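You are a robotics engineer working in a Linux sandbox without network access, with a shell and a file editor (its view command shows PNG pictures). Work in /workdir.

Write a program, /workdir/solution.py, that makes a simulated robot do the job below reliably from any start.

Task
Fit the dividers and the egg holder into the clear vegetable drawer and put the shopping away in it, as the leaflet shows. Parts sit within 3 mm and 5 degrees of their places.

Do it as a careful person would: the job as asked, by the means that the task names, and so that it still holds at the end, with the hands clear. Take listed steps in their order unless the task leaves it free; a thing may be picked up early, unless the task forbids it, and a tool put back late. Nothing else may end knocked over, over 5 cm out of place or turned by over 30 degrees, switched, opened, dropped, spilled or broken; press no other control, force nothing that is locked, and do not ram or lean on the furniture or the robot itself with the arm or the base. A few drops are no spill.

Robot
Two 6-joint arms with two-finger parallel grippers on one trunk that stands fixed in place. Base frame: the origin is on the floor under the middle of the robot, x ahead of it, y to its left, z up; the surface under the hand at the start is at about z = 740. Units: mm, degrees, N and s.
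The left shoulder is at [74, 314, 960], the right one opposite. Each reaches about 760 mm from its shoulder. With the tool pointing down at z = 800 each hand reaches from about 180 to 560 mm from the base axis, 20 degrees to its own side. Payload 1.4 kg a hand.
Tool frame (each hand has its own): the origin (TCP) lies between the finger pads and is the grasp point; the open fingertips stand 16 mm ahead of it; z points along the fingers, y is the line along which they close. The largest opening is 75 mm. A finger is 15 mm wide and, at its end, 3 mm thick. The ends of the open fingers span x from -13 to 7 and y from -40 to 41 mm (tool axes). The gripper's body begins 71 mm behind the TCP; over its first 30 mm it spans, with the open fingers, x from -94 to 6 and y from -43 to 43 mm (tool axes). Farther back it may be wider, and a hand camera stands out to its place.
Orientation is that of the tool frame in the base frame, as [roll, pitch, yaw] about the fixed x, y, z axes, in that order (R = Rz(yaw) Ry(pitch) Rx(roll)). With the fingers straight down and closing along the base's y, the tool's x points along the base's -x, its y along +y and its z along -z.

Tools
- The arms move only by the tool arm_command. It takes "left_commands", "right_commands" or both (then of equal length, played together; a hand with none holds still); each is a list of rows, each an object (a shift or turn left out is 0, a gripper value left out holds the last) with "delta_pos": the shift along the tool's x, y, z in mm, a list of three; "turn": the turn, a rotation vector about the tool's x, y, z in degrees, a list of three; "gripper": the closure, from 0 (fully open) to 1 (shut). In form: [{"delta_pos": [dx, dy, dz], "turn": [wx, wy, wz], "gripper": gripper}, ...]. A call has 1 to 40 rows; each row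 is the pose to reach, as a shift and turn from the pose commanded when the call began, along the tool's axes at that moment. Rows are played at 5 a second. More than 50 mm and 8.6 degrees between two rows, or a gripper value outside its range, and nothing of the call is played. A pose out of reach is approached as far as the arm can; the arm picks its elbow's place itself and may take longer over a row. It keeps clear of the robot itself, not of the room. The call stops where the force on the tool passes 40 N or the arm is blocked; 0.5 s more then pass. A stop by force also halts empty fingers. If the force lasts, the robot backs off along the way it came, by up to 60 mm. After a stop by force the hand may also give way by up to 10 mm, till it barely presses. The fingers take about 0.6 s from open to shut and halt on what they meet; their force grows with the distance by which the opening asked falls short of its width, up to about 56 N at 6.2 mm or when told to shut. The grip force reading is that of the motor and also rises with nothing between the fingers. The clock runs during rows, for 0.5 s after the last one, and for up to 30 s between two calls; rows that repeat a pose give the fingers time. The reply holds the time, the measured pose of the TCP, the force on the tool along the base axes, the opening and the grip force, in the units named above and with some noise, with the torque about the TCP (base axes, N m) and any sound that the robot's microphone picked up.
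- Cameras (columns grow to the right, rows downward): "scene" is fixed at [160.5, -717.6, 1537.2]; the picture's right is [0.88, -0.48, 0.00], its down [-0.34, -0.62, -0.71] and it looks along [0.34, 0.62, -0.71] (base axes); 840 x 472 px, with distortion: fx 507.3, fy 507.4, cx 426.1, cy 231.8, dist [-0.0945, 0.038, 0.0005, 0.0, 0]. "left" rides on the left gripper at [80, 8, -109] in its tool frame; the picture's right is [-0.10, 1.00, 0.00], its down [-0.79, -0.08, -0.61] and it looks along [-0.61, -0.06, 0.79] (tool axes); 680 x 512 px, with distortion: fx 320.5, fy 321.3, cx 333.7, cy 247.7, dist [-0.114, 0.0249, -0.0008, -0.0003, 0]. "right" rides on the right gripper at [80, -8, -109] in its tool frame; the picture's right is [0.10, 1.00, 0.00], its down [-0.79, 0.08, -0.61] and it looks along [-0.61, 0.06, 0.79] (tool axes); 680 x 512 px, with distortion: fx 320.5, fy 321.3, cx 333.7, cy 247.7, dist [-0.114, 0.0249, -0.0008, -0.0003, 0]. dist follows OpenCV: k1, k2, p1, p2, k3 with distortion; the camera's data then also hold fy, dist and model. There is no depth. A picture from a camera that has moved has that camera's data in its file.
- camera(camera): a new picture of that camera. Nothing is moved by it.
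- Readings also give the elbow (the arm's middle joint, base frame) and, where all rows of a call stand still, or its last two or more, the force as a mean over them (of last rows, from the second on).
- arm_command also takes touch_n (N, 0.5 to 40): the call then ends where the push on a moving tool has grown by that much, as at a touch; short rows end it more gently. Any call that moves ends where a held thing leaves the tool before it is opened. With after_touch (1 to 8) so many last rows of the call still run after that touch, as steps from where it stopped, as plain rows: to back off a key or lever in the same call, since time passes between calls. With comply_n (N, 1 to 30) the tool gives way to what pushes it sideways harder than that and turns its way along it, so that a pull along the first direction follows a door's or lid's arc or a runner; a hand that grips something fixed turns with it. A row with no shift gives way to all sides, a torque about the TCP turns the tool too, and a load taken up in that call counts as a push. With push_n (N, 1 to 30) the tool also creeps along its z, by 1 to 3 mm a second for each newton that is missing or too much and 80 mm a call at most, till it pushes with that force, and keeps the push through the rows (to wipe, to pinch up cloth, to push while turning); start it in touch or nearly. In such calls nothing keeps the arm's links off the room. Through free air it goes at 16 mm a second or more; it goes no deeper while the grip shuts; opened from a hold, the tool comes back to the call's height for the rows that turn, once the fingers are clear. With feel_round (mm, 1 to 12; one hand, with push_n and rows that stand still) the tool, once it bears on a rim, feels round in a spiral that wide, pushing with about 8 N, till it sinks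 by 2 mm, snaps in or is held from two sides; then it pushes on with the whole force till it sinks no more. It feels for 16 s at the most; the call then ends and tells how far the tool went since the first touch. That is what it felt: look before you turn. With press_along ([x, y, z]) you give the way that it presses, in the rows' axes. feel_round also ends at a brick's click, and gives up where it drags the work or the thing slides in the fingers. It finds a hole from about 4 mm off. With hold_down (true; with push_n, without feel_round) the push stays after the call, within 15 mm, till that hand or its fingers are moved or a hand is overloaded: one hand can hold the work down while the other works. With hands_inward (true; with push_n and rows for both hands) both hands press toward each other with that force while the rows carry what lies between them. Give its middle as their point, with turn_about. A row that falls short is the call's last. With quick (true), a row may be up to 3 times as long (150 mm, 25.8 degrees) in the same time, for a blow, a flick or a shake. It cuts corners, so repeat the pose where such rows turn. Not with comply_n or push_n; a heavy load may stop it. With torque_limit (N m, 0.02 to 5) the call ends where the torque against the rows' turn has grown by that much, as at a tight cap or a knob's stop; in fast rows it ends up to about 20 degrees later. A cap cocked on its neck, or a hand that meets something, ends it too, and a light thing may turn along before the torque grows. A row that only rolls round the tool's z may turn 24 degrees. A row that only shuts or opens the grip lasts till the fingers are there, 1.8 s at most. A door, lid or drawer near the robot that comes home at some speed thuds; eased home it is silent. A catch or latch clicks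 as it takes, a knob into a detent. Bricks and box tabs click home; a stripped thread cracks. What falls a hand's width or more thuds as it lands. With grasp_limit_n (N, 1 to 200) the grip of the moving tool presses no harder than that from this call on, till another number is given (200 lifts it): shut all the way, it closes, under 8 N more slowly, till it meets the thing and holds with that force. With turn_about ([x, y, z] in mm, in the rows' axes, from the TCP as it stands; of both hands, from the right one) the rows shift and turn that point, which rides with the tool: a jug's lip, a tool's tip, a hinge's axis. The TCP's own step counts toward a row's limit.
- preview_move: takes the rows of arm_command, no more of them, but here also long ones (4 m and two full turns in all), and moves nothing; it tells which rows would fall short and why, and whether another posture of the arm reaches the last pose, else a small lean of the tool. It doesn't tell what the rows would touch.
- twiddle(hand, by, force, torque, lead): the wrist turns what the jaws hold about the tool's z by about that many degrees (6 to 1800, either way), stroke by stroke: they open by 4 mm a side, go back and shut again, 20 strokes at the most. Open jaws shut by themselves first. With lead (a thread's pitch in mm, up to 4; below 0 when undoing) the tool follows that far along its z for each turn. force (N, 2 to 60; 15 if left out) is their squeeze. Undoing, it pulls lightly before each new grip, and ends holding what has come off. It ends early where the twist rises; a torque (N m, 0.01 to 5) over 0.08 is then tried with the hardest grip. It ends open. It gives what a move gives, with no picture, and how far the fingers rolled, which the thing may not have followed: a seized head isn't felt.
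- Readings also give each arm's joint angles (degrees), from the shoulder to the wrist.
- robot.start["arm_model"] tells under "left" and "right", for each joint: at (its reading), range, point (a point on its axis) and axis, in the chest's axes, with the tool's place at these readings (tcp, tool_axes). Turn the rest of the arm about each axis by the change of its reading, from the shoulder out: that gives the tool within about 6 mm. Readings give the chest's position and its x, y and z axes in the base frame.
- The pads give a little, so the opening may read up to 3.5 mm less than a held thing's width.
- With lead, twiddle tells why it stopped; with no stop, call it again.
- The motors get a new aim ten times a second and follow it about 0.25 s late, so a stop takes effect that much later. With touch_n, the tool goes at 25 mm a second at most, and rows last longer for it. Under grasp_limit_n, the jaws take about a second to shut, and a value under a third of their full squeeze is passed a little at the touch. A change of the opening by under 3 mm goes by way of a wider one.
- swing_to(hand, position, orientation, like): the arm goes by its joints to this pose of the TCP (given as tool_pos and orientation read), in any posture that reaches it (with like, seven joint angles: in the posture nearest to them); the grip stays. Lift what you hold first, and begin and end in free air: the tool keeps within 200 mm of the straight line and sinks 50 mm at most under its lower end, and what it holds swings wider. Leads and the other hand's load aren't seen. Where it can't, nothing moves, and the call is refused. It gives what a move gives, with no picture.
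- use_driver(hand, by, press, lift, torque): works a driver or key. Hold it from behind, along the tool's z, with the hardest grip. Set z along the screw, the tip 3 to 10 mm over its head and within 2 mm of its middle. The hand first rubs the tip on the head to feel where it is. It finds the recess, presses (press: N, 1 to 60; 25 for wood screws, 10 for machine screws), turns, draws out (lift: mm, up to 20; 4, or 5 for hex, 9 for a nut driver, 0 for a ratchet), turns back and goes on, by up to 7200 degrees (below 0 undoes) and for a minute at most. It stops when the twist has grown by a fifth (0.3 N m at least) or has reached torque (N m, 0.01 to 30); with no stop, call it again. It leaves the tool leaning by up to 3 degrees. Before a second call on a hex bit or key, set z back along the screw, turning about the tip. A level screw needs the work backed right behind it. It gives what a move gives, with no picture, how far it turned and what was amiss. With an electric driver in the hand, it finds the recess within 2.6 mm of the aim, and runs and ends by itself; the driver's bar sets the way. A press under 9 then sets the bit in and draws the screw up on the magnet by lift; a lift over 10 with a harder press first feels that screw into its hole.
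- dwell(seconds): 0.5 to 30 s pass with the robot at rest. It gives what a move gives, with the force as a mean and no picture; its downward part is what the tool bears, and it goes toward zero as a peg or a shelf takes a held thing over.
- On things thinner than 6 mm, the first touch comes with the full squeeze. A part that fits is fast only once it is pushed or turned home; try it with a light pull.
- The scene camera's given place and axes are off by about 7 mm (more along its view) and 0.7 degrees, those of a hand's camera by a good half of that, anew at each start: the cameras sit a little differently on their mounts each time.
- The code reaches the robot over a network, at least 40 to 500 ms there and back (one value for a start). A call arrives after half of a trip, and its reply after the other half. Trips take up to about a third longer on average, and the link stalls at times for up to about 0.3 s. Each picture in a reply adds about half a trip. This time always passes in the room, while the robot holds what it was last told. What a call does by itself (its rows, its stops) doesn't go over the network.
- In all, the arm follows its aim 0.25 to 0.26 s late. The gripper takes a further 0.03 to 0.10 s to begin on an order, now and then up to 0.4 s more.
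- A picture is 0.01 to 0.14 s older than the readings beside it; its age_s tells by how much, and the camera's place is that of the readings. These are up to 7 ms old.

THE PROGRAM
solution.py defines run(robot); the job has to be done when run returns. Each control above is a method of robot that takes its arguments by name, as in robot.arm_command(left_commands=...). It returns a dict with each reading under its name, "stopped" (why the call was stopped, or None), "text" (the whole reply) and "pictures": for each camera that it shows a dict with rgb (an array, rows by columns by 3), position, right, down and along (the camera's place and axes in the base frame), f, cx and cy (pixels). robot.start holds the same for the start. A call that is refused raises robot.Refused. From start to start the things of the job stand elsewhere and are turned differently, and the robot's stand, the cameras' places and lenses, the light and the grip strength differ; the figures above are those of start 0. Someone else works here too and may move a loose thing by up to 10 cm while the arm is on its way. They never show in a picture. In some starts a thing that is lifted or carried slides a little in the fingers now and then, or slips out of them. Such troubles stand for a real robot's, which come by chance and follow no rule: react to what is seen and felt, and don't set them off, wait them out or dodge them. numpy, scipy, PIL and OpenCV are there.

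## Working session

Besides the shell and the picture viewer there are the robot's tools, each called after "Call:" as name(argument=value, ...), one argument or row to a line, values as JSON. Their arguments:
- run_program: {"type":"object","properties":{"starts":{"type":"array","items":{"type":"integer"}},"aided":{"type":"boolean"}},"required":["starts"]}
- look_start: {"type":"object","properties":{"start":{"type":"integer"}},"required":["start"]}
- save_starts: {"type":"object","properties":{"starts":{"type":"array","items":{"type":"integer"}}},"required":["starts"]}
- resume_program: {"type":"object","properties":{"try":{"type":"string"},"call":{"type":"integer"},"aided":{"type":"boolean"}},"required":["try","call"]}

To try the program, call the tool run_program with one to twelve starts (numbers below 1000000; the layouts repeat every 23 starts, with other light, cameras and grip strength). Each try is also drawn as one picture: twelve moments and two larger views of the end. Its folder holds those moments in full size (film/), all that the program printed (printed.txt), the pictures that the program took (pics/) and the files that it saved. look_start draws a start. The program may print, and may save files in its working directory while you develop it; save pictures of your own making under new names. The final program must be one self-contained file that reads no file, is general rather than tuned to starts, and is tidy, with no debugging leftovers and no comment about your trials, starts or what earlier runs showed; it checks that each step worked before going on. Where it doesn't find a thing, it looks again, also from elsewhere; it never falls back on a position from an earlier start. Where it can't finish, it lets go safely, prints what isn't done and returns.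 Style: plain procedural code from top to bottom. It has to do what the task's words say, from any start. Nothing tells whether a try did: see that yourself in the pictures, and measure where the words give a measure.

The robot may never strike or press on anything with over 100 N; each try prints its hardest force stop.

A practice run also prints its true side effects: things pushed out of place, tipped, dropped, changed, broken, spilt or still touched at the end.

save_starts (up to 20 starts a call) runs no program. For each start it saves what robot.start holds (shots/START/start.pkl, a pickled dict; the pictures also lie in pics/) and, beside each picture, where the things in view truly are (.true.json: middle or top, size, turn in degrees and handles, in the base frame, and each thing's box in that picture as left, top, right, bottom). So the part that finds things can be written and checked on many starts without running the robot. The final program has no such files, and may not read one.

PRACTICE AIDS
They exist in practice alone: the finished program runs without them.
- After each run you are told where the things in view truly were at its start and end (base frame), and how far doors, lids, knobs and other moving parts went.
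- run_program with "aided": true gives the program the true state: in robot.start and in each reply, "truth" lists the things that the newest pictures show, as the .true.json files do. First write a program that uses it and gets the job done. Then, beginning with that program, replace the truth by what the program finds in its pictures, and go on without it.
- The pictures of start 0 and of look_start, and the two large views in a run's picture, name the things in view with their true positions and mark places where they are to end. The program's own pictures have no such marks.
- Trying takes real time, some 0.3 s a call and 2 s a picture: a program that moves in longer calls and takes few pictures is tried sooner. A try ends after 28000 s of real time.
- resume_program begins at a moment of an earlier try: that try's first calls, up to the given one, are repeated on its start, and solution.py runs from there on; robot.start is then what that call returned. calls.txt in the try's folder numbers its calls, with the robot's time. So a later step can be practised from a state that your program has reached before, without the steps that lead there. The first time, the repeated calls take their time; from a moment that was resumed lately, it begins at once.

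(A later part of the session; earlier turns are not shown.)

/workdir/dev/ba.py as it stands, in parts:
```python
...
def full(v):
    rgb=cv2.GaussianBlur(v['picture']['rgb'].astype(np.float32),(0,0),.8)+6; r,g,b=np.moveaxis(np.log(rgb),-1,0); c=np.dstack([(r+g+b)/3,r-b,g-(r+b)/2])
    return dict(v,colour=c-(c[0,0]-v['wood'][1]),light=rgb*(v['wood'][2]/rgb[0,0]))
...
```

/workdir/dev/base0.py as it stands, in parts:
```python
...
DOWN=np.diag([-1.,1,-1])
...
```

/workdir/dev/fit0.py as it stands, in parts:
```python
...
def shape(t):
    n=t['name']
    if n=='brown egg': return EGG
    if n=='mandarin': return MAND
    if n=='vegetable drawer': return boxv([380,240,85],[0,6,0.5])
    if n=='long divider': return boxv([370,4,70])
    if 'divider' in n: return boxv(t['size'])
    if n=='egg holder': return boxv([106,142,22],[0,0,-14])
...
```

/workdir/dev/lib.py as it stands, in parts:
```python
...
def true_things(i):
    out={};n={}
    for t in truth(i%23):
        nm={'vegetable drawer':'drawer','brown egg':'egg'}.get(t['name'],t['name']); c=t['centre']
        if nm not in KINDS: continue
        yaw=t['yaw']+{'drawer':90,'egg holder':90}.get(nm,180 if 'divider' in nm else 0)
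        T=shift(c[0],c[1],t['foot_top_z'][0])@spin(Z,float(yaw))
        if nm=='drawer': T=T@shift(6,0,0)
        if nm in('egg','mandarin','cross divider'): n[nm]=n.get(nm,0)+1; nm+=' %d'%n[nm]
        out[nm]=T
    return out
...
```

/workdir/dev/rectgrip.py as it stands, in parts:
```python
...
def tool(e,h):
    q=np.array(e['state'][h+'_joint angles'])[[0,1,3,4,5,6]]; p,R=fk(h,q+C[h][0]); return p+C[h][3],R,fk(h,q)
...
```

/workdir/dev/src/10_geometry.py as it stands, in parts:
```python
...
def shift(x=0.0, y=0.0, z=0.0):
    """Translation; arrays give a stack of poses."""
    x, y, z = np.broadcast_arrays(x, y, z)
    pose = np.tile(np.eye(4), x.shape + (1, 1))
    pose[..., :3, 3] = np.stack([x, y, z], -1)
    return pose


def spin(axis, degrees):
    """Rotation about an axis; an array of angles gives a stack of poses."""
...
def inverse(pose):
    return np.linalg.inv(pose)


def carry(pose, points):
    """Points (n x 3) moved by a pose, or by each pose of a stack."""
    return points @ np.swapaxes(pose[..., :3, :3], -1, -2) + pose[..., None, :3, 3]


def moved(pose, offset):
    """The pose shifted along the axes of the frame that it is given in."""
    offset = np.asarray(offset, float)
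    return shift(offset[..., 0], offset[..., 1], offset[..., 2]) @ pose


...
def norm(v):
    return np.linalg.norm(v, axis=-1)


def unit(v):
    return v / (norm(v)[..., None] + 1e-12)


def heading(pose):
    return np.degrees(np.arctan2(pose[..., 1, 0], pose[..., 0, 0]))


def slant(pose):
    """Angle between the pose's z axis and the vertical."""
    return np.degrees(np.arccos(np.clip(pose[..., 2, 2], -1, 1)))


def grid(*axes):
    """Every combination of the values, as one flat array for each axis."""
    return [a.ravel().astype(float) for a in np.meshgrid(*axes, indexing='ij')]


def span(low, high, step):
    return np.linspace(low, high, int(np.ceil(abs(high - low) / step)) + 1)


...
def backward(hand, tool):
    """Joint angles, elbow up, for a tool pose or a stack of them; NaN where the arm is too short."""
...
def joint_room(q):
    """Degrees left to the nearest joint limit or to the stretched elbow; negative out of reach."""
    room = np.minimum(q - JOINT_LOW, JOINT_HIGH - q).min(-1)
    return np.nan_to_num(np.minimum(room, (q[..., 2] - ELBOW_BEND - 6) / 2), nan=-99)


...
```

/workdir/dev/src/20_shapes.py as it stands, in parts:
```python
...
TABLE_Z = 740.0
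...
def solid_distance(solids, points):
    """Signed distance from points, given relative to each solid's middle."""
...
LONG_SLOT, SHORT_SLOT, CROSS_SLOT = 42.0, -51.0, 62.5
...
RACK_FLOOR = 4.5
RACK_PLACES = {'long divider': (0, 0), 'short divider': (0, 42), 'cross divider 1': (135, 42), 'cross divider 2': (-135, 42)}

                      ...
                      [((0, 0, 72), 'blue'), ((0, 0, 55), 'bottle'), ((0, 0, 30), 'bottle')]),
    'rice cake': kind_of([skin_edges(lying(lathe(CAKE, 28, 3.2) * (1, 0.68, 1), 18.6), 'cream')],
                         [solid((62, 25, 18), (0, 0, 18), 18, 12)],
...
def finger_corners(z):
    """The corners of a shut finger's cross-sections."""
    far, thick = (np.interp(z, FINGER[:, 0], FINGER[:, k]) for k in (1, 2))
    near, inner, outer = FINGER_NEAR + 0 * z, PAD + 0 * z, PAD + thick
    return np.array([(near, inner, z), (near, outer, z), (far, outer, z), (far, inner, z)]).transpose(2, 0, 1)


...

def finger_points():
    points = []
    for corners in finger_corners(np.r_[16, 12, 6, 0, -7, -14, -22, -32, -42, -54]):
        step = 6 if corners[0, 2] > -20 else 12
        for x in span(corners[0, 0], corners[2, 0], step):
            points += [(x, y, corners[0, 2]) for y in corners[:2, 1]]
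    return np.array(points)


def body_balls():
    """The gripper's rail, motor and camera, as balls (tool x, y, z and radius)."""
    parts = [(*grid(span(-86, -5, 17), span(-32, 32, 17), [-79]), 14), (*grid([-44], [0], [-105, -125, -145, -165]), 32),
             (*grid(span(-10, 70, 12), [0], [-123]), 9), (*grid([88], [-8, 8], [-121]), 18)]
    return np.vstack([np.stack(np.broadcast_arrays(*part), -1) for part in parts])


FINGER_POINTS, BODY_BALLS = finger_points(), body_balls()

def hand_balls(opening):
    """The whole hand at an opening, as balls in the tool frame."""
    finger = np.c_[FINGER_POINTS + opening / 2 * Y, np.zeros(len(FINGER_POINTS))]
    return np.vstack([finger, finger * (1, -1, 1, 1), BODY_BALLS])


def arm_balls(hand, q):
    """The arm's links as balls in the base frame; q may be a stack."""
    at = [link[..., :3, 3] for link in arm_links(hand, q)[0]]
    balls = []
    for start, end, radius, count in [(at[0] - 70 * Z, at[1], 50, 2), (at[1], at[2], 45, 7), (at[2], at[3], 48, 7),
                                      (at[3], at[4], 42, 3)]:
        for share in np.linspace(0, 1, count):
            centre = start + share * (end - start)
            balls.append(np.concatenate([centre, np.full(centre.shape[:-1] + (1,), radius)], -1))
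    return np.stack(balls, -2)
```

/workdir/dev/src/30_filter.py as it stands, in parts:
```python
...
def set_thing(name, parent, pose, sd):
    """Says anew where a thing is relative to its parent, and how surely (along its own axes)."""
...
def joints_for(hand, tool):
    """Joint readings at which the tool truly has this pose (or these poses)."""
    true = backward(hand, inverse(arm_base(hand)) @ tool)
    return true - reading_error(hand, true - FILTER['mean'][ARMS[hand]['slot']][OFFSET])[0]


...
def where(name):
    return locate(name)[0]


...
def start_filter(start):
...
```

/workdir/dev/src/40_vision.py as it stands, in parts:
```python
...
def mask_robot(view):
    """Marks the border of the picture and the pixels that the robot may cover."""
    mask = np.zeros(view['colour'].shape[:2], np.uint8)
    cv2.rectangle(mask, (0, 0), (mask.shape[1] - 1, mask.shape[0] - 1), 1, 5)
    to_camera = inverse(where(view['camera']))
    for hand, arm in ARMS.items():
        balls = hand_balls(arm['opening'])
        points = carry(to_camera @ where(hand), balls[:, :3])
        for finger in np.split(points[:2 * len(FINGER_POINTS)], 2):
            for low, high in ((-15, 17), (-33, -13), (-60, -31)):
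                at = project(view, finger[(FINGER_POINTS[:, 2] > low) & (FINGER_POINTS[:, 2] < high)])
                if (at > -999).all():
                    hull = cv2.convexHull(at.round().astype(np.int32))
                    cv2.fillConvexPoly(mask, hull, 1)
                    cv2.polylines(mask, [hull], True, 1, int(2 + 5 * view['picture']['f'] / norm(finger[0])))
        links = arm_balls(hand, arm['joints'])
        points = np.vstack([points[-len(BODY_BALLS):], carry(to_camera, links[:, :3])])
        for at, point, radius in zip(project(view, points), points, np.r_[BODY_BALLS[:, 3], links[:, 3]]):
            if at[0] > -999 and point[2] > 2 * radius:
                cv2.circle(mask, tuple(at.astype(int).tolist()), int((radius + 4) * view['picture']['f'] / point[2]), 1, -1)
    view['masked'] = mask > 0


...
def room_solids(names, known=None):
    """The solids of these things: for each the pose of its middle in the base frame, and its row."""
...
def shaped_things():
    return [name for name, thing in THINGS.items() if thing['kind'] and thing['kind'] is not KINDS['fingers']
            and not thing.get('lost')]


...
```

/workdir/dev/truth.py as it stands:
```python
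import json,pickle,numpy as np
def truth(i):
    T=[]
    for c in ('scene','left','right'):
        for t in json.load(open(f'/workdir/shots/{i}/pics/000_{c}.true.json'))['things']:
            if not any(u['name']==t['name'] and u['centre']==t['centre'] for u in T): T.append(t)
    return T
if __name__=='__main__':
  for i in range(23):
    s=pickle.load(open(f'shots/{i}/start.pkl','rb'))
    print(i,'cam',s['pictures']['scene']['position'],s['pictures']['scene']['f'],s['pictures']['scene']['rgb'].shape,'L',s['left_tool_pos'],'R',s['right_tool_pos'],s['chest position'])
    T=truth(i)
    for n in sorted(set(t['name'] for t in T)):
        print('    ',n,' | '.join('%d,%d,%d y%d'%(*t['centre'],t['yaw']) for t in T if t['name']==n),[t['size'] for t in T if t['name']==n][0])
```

View /workdir/view/a.png

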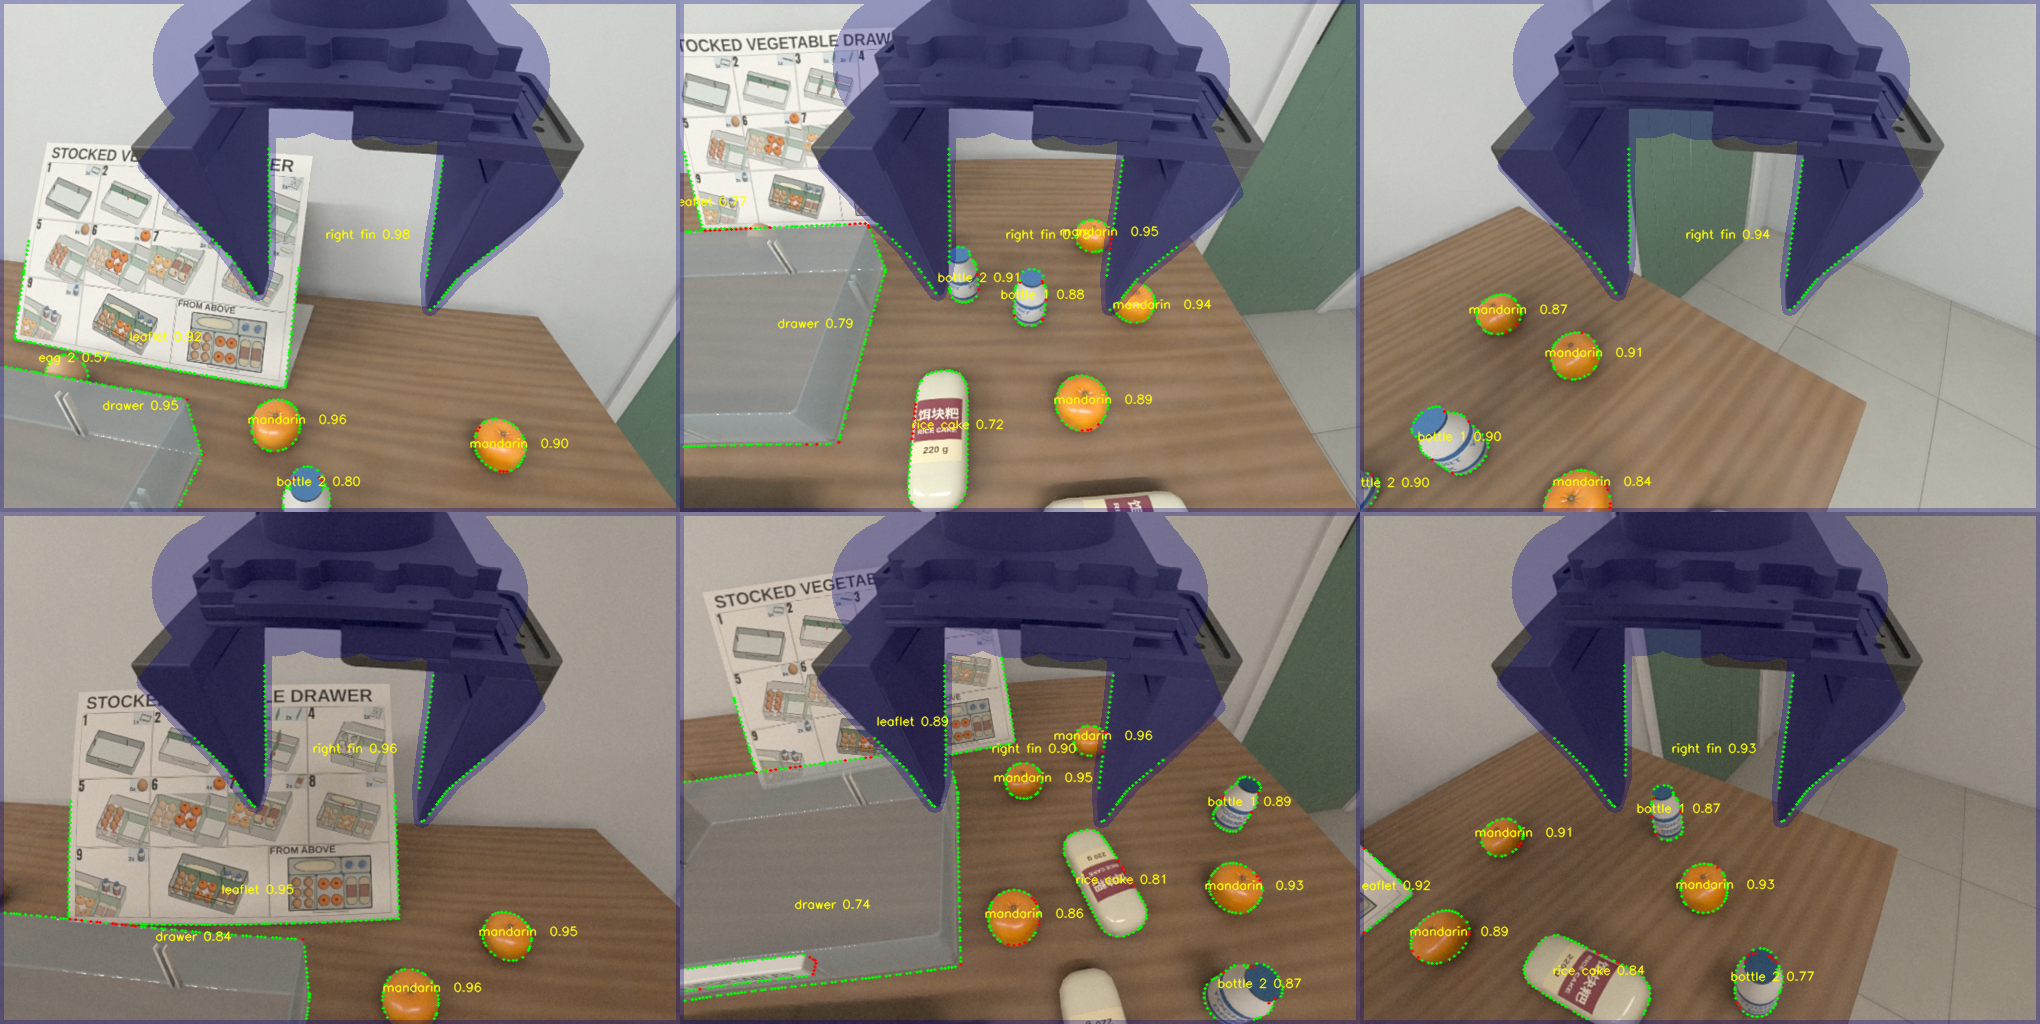

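```bash
cd /workdir; df -h . | tail -1; python3 - <<'EOF'
p='dev/src/20_shapes.py'; s=open(p).read()
old=s[s.index("def finger_points():"):s.index("def body_balls")]
s=s.replace(old,'''def finger_points():
    """Points along a finger's edges and on its back, close enough that no wall fits between them."""
    edges = finger_corners(np.r_[span(16, -30, 3.3), span(-32, -54, 2), -60, -68])
    points = [edges[:, 1], edges[:, 2], edges[::2, 0], edges[::2, 3]]
    for corners in finger_corners(np.r_[16, 10, 2, -8, -18, -28, -38, -46, -54, -68]):
        points.append(np.linspace(corners[1], corners[2], 7)[1:-1])
    return np.vstack(points)


''')
old=s[s.index("def hand_balls"):s.index("def arm_balls")]
s=s.replace(old,'''def hand_balls(opening):
    """The whole hand at an opening, as balls in the tool frame."""
    finger = np.c_[FINGER_POINTS + opening / 2 * Y, np.zeros(len(FINGER_POINTS))]
    return np.vstack([finger, finger * (1, -1, 1, 1), BODY_BALLS])


''')
open(p,'w').write(s)
p='dev/src/40_vision.py'; s=open(p).read()
s=s.replace("((-15, 17), (-33, -13), (-60, -31))","((-15, 17), (-33, -13), (-70, -29))")
open(p,'w').write(s)
EOF
cat > dev/src/50_plan.py <<'EOF'
# ---------------------------------------------------------------- planning

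def grip_style(spots, depths, leans, force, mass):
    """spots: where the fingers may close on it (x, z), how wide it is there, and the cost of that.
    depths: how far ahead of the tool's origin they may touch it. leans: of the closing line."""
    return dict(spots=np.array(spots, float), depths=depths, leans=leans, force=force, mass=mass)


GRIPS = {
    'long divider': grip_style([(x, 58, 4, (x / 25) ** 2) for x in (0, -15, 15, -30, 30)], [0], [0], 200, 0.1),
    'short divider': grip_style([(x, 58, 4, (x / 10) ** 2) for x in (0, -12, 12)], [0, 5], [0], 200, 0.02),
    'cross divider': grip_style([(x, 58, 4, (x / 20) ** 2) for x in (0, -15, 15, -30, 30)], [0], [0], 200, 0.04),
    'egg holder': grip_style([(x, 42, 3.4, (x / 8) ** 2) for x in (0, -7, 7)], [0, 4, 8], [0], 200, 0.03),
    'egg': grip_style([(0, 25, 43, 0)], [2, 6, 9], [0, -6, 6, -12, 12, -18, 18], 10, 0.06),
    'mandarin': grip_style([(0, 21, 52, 0), (0, 26, 52, 0.5)], [2, 8], [0, -7, 7, -14, 14], 6, 0.08),
    'rice cake': grip_style([(x, 21, 50, (x / 12) ** 2) for x in (0, -12, 12)], [2, 6, 10], [0], 6, 0.22),
    'radish': grip_style([(x, 25, 52, ((x - 3) / 12) ** 2) for x in (3, -9, 15)], [2, 6, 10], [0, -12, 12], 20, 0.3),
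    'bottle': grip_style([(0, 42, 38.4, 0), (0, 68, 26, 0.5)], [2, 6, 10], [0], 15, 0.08),
}
LIFT = 98.0


def sort_of(name):
    return name.rstrip(' 123456')


def grasps_of(name):
    """Ways to hold a thing: tool poses in its frame, by turn and style, with each style's width and cost."""
    grip, period = GRIPS[sort_of(name)], THINGS[name]['kind']['period']
    spot, depth, lean, tilt, turn = grid(range(len(grip['spots'])), grip['depths'], grip['leans'], span(-45, 70, 5),
                                         [0, 180] if period == 360 else [0])
    x, z, width, cost = grip['spots'][spot.astype(int)].T
    styles = shift(x, 0, z) @ spin(Z, turn) @ spin(X, lean) @ spin(-Y, tilt) @ DOWN @ shift(2, 0, -depth)
    turns = spin(Z, np.arange(0, 360, period or 10.0))
    return turns[:, None] @ styles, width, cost + (depth / 7) ** 2 + (lean / 14) ** 2 + ((tilt - 10) / 40) ** 2


def obstacles(*leave_out):
    return room_solids([name for name in shaped_things() if name not in leave_out and THINGS[name]['parent'] not in ARMS])


def clearance(poses, balls, solids, enough=12.0):
    """For each pose of a set of balls: how far they stay from the table and the solids."""
    points = carry(poses, balls[..., :3])
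    radii = np.broadcast_to(balls[..., 3], points.shape[:2])
    least = np.minimum((points[..., 2] - radii).min(1) - TABLE_Z, enough)
    owner, points, radii = np.indices(radii.shape)[0].ravel(), points.reshape(-1, 3), radii.ravel()
    order = np.argsort(points[:, 2] - radii)
    owner, points, radii = owner[order], points[order], radii[order]
    lowest, middle, half = points[:, 2] - radii, (points.max(0) + points.min(0)) / 2, np.ptp(points, axis=0) / 2
    for pose, row in zip(*solids):
        extent = abs(pose[:3, :3]) @ row[3:6] + enough
        if (abs(pose[:3, 3] - middle) < half + extent + radii.max()).all():
            near = np.flatnonzero(abs(points[:np.searchsorted(lowest, pose[2, 3] + extent[2]), 0] - pose[0, 3])
                                  < extent[0] + radii.max())
            near = near[abs(points[near, 1] - pose[1, 3]) < extent[1] + radii[near]]
            np.minimum.at(least, owner[near], solid_distance(row, (points[near] - pose[:3, 3]) @ pose[:3, :3]) - radii[near])
    return least


def thing_balls(name):
    edges = THINGS[name]['kind']['edges']
    cells = np.unique(edges[:, :3] // 6, axis=0, return_index=True)[1]
    return np.c_[edges[cells, :3], np.zeros(len(cells))]


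def tight(room):
    """The cost of having only so many millimetres, or degrees of a joint, to spare."""
    return np.where(room > 0.3, 14 * np.exp(-np.maximum(room, 0) / 1.6), np.inf)


def finger_way(tool):
    """The way up that slides the open fingers along what is between them."""
    closing = tool[..., :3, 1]
    return unit(Z - closing[..., 2:] * closing)


def hand_cost(hand, tools, openings, solids, lift, limit):
    """What it costs to bring the hand to each pose and up from there; infinite where it can't, or over the limit."""
    cost = np.full(len(tools), np.inf)
    able = np.flatnonzero(joint_room(backward(hand, tools)) > -8)
    room = np.minimum(*(joint_room(joints_for(hand, moved(tools[able], up * Z))) for up in (0, lift)))
    cost[able] = tight(room / 1.5)
    for opening in np.unique(openings):
        balls = hand_balls(opening) + np.r_[np.zeros(2 * len(FINGER_POINTS)), np.full(len(BODY_BALLS), 2)][:, None] * (0, 0, 0, 1)
        for some in (balls[::7], balls):
            able = np.flatnonzero((cost < limit) & (openings == opening))
            if len(able):
                extra = tight(clearance(tools[able], some, solids))
                cost[able] += extra if some is balls else np.where(cost[able] + extra < limit[able], 0, np.inf)
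    return np.where(cost < limit, cost, np.inf)


def plan_move(name, goals, goal_costs, limit=40.0):
    """The cheapest way for either hand to take a thing and let go of it at one of the goals, or None."""
    held, widths, style_costs = grasps_of(name)
    turns, styles = held.shape[:2]
    pose, around, best = where(name), obstacles(name), None
    for hand in sorted(ARMS, key=lambda hand: norm(SHOULDER[hand] - pose[:3, 3])):
        picks = hand_cost(hand, (pose @ held).reshape(-1, 4, 4), np.tile(widths + 8, turns), obstacles(name),
                          lift_from(pose, name), np.tile(limit - style_costs, turns)).reshape(turns, styles)
        picked = picks.min(0) + style_costs
        for k in np.argsort(goal_costs):
            able = np.flatnonzero(picked + goal_costs[k] < limit)
            if len(able) == 0:
                break
            before = np.tile(picked[able] + goal_costs[k], turns)
            total = before + hand_cost(hand, (goals[k] @ held[:, able]).reshape(-1, 4, 4), np.tile(widths[able] + 4, turns),
                                       around, lift_from(goals[k], name), limit - before)
            if total.min() < limit:
                limit = total.min()
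                turn, style = np.argmin(total) // len(able), able[np.argmin(total) % len(able)]
                taken = held[np.argmin(picks[:, style]), style]
                best = dict(hand=hand, cost=limit, grasp=taken, width=widths[style], goal=k,
                            turn=held[turn, style] @ inverse(taken))
                DEBUG(best.update(style=style, parts=(style_costs[style], picks[:, style].min(), goal_costs[k])))
    return best


def lift_from(pose, name):
    """How far a thing has to rise from this pose to be above all that is near it."""
    poses, rows = obstacles(name, 'leaflet')
    near = solid_distance(rows, carry(inverse(poses), pose[None, :3, 3])[:, 0]) < THINGS[name]['kind']['size'] + 70
    return max((poses[near, 2, 3] + rows[near, 5]).max(initial=0) + 10 - pose[2, 3], 45)
EOF
cat > dev/t5.py <<'EOF'
exec(open('/workdir/dev/lib.py').read())
DEBUG=lambda *a,**k:None
def load(i,seed=None):
    start_filter(pickle.load(open(f'shots/{i}/start.pkl','rb'))); TT=true_things(i)
    for n,T in TT.items(): set_thing(n,None,T,[0]*6)
    set_thing('rack',None,TT['long divider']@shift(0,0,-4.5),[0]*6)
    if seed is not None:
        r=np.random.default_rng(seed+i*100)
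        for h in ARMS: FILTER['mean'][ARMS[h]['slot']][:6]=r.normal(size=6)*[.6,.6,.6,2.2,2.2,2.2]
        FILTER['mean'][THINGS['stand']['slot']][:2]=r.normal(size=2)*[8,5]
def desc(p):
    if p is None: return 'NONE'
    g=p['grasp']; return '%s %.1f t%d l%d g%d (%.1f,%.1f,%.1f)'%(p['hand'][0],p['cost'],180-slant(g),np.degrees(np.arcsin(g[2,1])),p['goal'],*p['parts'])
if __name__=='__main__':
  for i in range(23):
    out=[]
    for seed in (None,1,2):
        load(i,seed); t=time.time()
        g=where('drawer')@shift(LONG_SLOT,0,3)@spin(Z,90.)
        p=plan_move('long divider',g[None],np.zeros(1)); out.append(desc(p))
    print(i,where('drawer')[:2,3].round(),int(heading(where('drawer'))),' | '.join(out),'%.1fs'%(time.time()-t))
EOF
python3 dev/t5.py
```

```text
/dev/vda        252G  2.5G   79G   3% /
0 [528.  68.] 0 l 1.4 t54 l0 g0 (1.3,0.0,0.0) | l 1.6 t54 l0 g0 (1.3,0.0,0.0) | l 1.4 t54 l0 g0 (1.3,0.0,0.0) 0.0s
1 [479. -38.] 0 r 0.4 t30 l0 g0 (0.2,0.0,0.0) | r 0.6 t40 l0 g0 (0.6,0.0,0.0) | r 0.4 t35 l0 g0 (0.4,0.0,0.0) 0.0s
2 [528. -77.] -2 r 1.1 t50 l0 g0 (1.0,0.0,0.0) | r 1.3 t50 l0 g0 (1.0,0.0,0.0) | r 1.1 t50 l0 g0 (1.0,0.0,0.0) 0.0s
3 [489. -41.] -6 r 0.4 t30 l0 g0 (0.2,0.0,0.0) | r 0.7 t40 l0 g0 (0.6,0.0,0.0) | r 0.5 t35 l0 g0 (0.4,0.0,0.0) 0.0s
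4 [526.  65.] 6 l 0.8 t45 l0 g0 (0.8,0.0,0.0) | l 0.9 t45 l0 g0 (0.8,0.0,0.0) | l 0.7 t40 l0 g0 (0.6,0.0,0.0) 0.0s
5 [523. -48.] 1 r 1.4 t54 l0 g0 (1.3,0.0,0.0) | r 1.6 t54 l0 g0 (1.3,0.0,0.0) | r 1.3 t50 l0 g0 (1.0,0.0,0.0) 0.0s
6 [ 539. -150.] -7 r 0.9 t45 l0 g0 (0.8,0.0,0.0) | r 0.9 t45 l0 g0 (0.8,0.0,0.0) | r 0.9 t45 l0 g0 (0.8,0.0,0.0) 0.0s
7 [ 510. -177.] -2 r 0.4 t30 l0 g0 (0.2,0.0,0.0) | r 0.6 t35 l0 g0 (0.4,0.0,0.0) | r 0.3 t25 l0 g0 (0.1,0.0,0.0) 0.0s
8 [525.  29.] 3 l 1.2 t50 l0 g0 (1.0,0.1,0.0) | l 1.2 t50 l0 g0 (1.0,0.1,0.0) | l 1.2 t50 l0 g0 (1.0,0.1,0.0) 0.0s
9 [ 500. -107.] -8 r 0.2 t25 l0 g0 (0.1,0.0,0.0) | r 0.3 t25 l0 g0 (0.1,0.0,0.0) | r 0.2 t25 l0 g0 (0.1,0.0,0.0) 0.0s
10 [ 476. -119.] 2 r 0.1 t19 l0 g0 (0.1,0.0,0.0) | r 0.1 t19 l0 g0 (0.1,0.0,0.0) | r 0.2 t25 l0 g0 (0.1,0.0,0.0) 0.0s
11 [479. -62.] 1 r 0.3 t30 l0 g0 (0.2,0.0,0.0) | r 0.4 t30 l0 g0 (0.2,0.0,0.0) | r 0.3 t30 l0 g0 (0.2,0.0,0.0) 0.0s
12 [474. -49.] 0 r 0.3 t30 l0 g0 (0.2,0.0,0.0) | r 0.3 t30 l0 g0 (0.2,0.0,0.0) | r 0.4 t30 l0 g0 (0.2,0.0,0.0) 0.0s
13 [478. -81.] 4 r 0.3 t25 l0 g0 (0.1,0.0,0.0) | r 0.2 t25 l0 g0 (0.1,0.0,0.0) | r 0.2 t25 l0 g0 (0.1,0.0,0.0) 0.0s
14 [498.  29.] 3 l 0.6 t40 l0 g0 (0.6,0.0,0.0) | l 0.8 t40 l0 g0 (0.6,0.0,0.0) | l 0.7 t40 l0 g0 (0.6,0.0,0.0) 0.0s
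15 [521. -14.] -1 r 1.3 t50 l0 g0 (1.0,0.0,0.0) | r 1.4 t54 l0 g0 (1.3,0.0,0.0) | r 1.3 t50 l0 g0 (1.0,0.0,0.0) 0.0s
16 [ 500. -110.] 0 r 0.4 t30 l0 g0 (0.2,0.0,0.0) | r 0.2 t25 l0 g0 (0.1,0.0,0.0) | r 0.5 t35 l0 g0 (0.4,0.0,0.0) 0.0s
17 [ 471. -144.] 2 r 0.1 t14 l0 g0 (0.0,0.0,0.0) | r 0.1 t14 l0 g0 (0.0,0.0,0.0) | r 0.1 t14 l0 g0 (0.0,0.0,0.0) 0.0s
18 [536.  28.] -1 l 2.5 t59 l0 g0 (1.6,0.6,0.0) | l 2.6 t59 l0 g0 (1.6,0.6,0.0) | r 2.3 t59 l0 g0 (1.6,0.6,0.0) 0.0s
19 [518.  53.] 0 l 1.1 t50 l0 g0 (1.0,0.0,0.0) | l 1.1 t50 l0 g0 (1.0,0.0,0.0) | l 0.9 t45 l0 g0 (0.8,0.0,0.0) 0.0s
20 [ 546. -145.] 3 NONE | r 5.3 t59 l0 g0 (3.0,0.6,0.0) | r 3.9 t59 l0 g0 (1.9,0.6,0.0) 0.0s
21 [543.  56.] 3 l 1.5 t54 l0 g0 (1.3,0.0,0.0) | l 2.2 t54 l0 g0 (1.3,0.0,0.0) | l 1.6 t54 l0 g0 (1.3,0.0,0.0) 0.0s
22 [558.   9.] 7 l 2.3 t59 l0 g0 (1.6,0.6,0.0) | l 2.7 t59 l0 g0 (1.6,0.6,0.0) | l 1.7 t54 l0 g0 (1.3,0.0,0.0) 0.0s
```

```bash
cd /workdir; python3 - <<'EOF'
p='dev/src/50_plan.py'; s=open(p).read()
s=s.replace("[(x, 58, 4, (x / 25) ** 2) for x in (0, -15, 15, -30, 30)], [0], [0], 200, 0.1","[(x, 60, 4, (x / 40) ** 2) for x in span(-120, 120, 10)], [0, 4], [0], 200, 0.1")
s=s.replace('''    turns = spin(Z, np.arange(0, 360, period or 10.0))
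    return turns[:, None] @ styles, width, cost + (depth / 7) ** 2 + (lean / 14) ** 2 + ((tilt - 10) / 40) ** 2
''','''    cost = cost + (depth / 7) ** 2 + (lean / 14) ** 2 + ((tilt - 10) / 40) ** 2
    itself = room_solids([name])
    aloft = shift(0, 0, 2 * TABLE_Z)
    cost += tight(clearance(aloft @ styles, hand_balls(width.max() + 12), (aloft @ inverse(where(name)) @ itself[0], itself[1])))
    able = np.isfinite(cost)
    return spin(Z, np.arange(0, 360, period or 10.0))[:, None] @ styles[able], width[able], cost[able]
''')
s=s.replace('''        balls = hand_balls(opening) + np.r_[np.zeros(2 * len(FINGER_POINTS)), np.full(len(BODY_BALLS), 2)][:, None] * (0, 0, 0, 1)
''','''        balls = hand_balls(opening)
''')
open(p,'w').write(s)
p='dev/t5.py'; s=open(p).read()
s=s.replace("'%s %.1f t%d l%d g%d (%.1f,%.1f,%.1f)'%(p['hand'][0],p['cost'],180-slant(g),","'%s %.1f x%d t%.0f l%.0f g%d (%.1f,%.1f,%.1f)'%(p['hand'][0],p['cost'],g[0,3],180-slant(g),")
open(p,'w').write(s)
EOF
python3 dev/t5.py
```

```text
0 [528.  68.] 0 l 7.8 x94 t45 l0 g0 (6.3,0.0,0.0) | r 9.8 x-94 t55 l0 g0 (6.8,0.0,0.0) | l 6.0 x10 t30 l0 g0 (1.8,2.2,0.0) 0.3s
1 [479. -38.] 0 r 0.6 x-11 t30 l0 g0 (0.5,0.0,0.0) | r 0.8 x-1 t40 l0 g0 (0.7,0.0,0.0) | r 0.6 x-1 t35 l0 g0 (0.5,0.0,0.0) 0.4s
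2 [528. -77.] -2 r 2.6 x1 t25 l0 g0 (1.0,0.4,0.0) | r 3.2 x0 t30 l0 g0 (1.8,0.7,0.0) | r 2.3 x1 t25 l0 g0 (1.0,0.4,0.0) 0.4s
3 [489. -41.] -6 r 0.5 x-1 t30 l0 g0 (0.4,0.0,0.0) | r 0.9 x-11 t40 l0 g0 (0.8,0.0,0.0) | r 0.6 x-1 t35 l0 g0 (0.5,0.0,0.0) 0.4s
4 [526.  65.] 6 l 1.0 x11 t40 l0 g0 (0.8,0.0,0.0) | l 1.5 x11 t40 l0 g0 (0.8,0.0,0.0) | l 0.9 x11 t40 l0 g0 (0.8,0.0,0.0) 0.4s
5 [523. -48.] 1 r 6.5 x0 t30 l0 g0 (1.8,2.5,0.0) | l 7.0 x94 t50 l0 g0 (6.6,0.0,0.0) | r 4.1 x0 t30 l0 g0 (1.8,1.5,0.0) 0.4s
6 [ 539. -150.] -7 r 1.2 x-11 t40 l0 g0 (0.8,0.0,0.0) | r 1.1 x-11 t40 l0 g0 (0.8,0.0,0.0) | r 1.0 x-11 t40 l0 g0 (0.8,0.0,0.0) 0.4s
7 [ 510. -177.] -2 r 0.5 x-1 t30 l0 g0 (0.4,0.0,0.0) | r 0.8 x-1 t35 l0 g0 (0.5,0.0,0.0) | r 0.5 x-1 t25 l0 g0 (0.3,0.0,0.0) 0.4s
8 [525.  29.] 3 l 5.8 x19 t25 l0 g0 (1.8,3.0,0.0) | l 6.3 x94 t40 l0 g0 (6.1,0.0,0.0) | l 5.6 x19 t25 l0 g0 (1.8,2.5,0.0) 0.3s
9 [ 500. -107.] -8 r 0.4 x-1 t25 l0 g0 (0.3,0.0,0.0) | r 0.4 x-11 t25 l0 g0 (0.3,0.0,0.0) | r 0.4 x-1 t25 l0 g0 (0.3,0.0,0.0) 0.4s
10 [ 476. -119.] 2 r 0.3 x-1 t20 l0 g0 (0.2,0.0,0.0) | r 0.3 x-1 t20 l0 g0 (0.2,0.0,0.0) | r 0.4 x-1 t25 l0 g0 (0.3,0.0,0.0) 0.4s
11 [479. -62.] 1 r 0.5 x-1 t30 l0 g0 (0.4,0.0,0.0) | r 0.6 x-1 t30 l0 g0 (0.4,0.0,0.0) | r 0.5 x-1 t30 l0 g0 (0.4,0.0,0.0) 0.4s
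12 [474. -49.] 0 r 0.5 x-1 t30 l0 g0 (0.4,0.0,0.0) | r 0.4 x-1 t30 l0 g0 (0.4,0.0,0.0) | r 0.6 x-11 t30 l0 g0 (0.5,0.0,0.0) 0.4s
13 [478. -81.] 4 r 0.5 x-1 t25 l0 g0 (0.3,0.0,0.0) | r 0.4 x-1 t25 l0 g0 (0.3,0.0,0.0) | r 0.3 x-1 t25 l0 g0 (0.3,0.0,0.0) 0.3s
14 [498.  29.] 3 l 0.8 x1 t40 l0 g0 (0.7,0.0,0.0) | l 0.9 x11 t40 l0 g0 (0.8,0.0,0.0) | l 0.8 x1 t40 l0 g0 (0.7,0.0,0.0) 0.3s
15 [521. -14.] -1 r 6.4 x-94 t45 l0 g0 (6.3,0.0,0.0) | r 6.7 x-94 t50 l0 g0 (6.6,0.0,0.0) | r 6.4 x-94 t45 l0 g0 (6.3,0.0,0.0) 0.3s
16 [ 500. -110.] 0 r 0.6 x-1 t30 l0 g0 (0.4,0.0,0.0) | r 0.4 x-1 t25 l0 g0 (0.3,0.0,0.0) | r 0.7 x-1 t35 l0 g0 (0.5,0.0,0.0) 0.4s
17 [ 471. -144.] 2 r 0.2 x-1 t15 l0 g0 (0.2,0.0,0.0) | r 0.2 x-1 t15 l0 g0 (0.2,0.0,0.0) | r 0.2 x-1 t15 l0 g0 (0.2,0.0,0.0) 0.4s
18 [536.  28.] -1 r 7.0 x-94 t55 l0 g0 (6.8,0.0,0.0) | r 7.1 x-94 t55 l0 g0 (6.8,0.0,0.0) | r 7.0 x-94 t55 l0 g0 (6.8,0.0,0.0) 0.3s
19 [518.  53.] 0 l 3.0 x21 t40 l0 g0 (1.0,0.0,0.0) | l 2.6 x21 t40 l0 g0 (1.0,0.0,0.0) | l 1.5 x11 t40 l0 g0 (0.8,0.0,0.0) 0.3s
20 [ 546. -145.] 3 l 17.6 x124 t55 l0 g0 (10.7,0.0,0.0) | l 11.8 x124 t55 l0 g0 (10.7,0.0,0.0) | l 11.7 x124 t55 l0 g0 (10.7,0.0,0.0) 0.4s
21 [543.  56.] 3 l 8.4 x94 t45 l0 g0 (6.3,0.0,0.0) | l 12.6 x71 t50 l0 g0 (10.3,0.0,0.0) | l 9.8 x91 t45 l0 g0 (6.7,0.0,0.0) 0.3s
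22 [558.   9.] 7 l 7.1 x94 t50 l0 g0 (6.6,0.0,0.0) | l 8.2 x94 t50 l0 g0 (6.6,0.0,0.0) | l 6.7 x94 t45 l0 g0 (6.3,0.0,0.0) 0.3s
```

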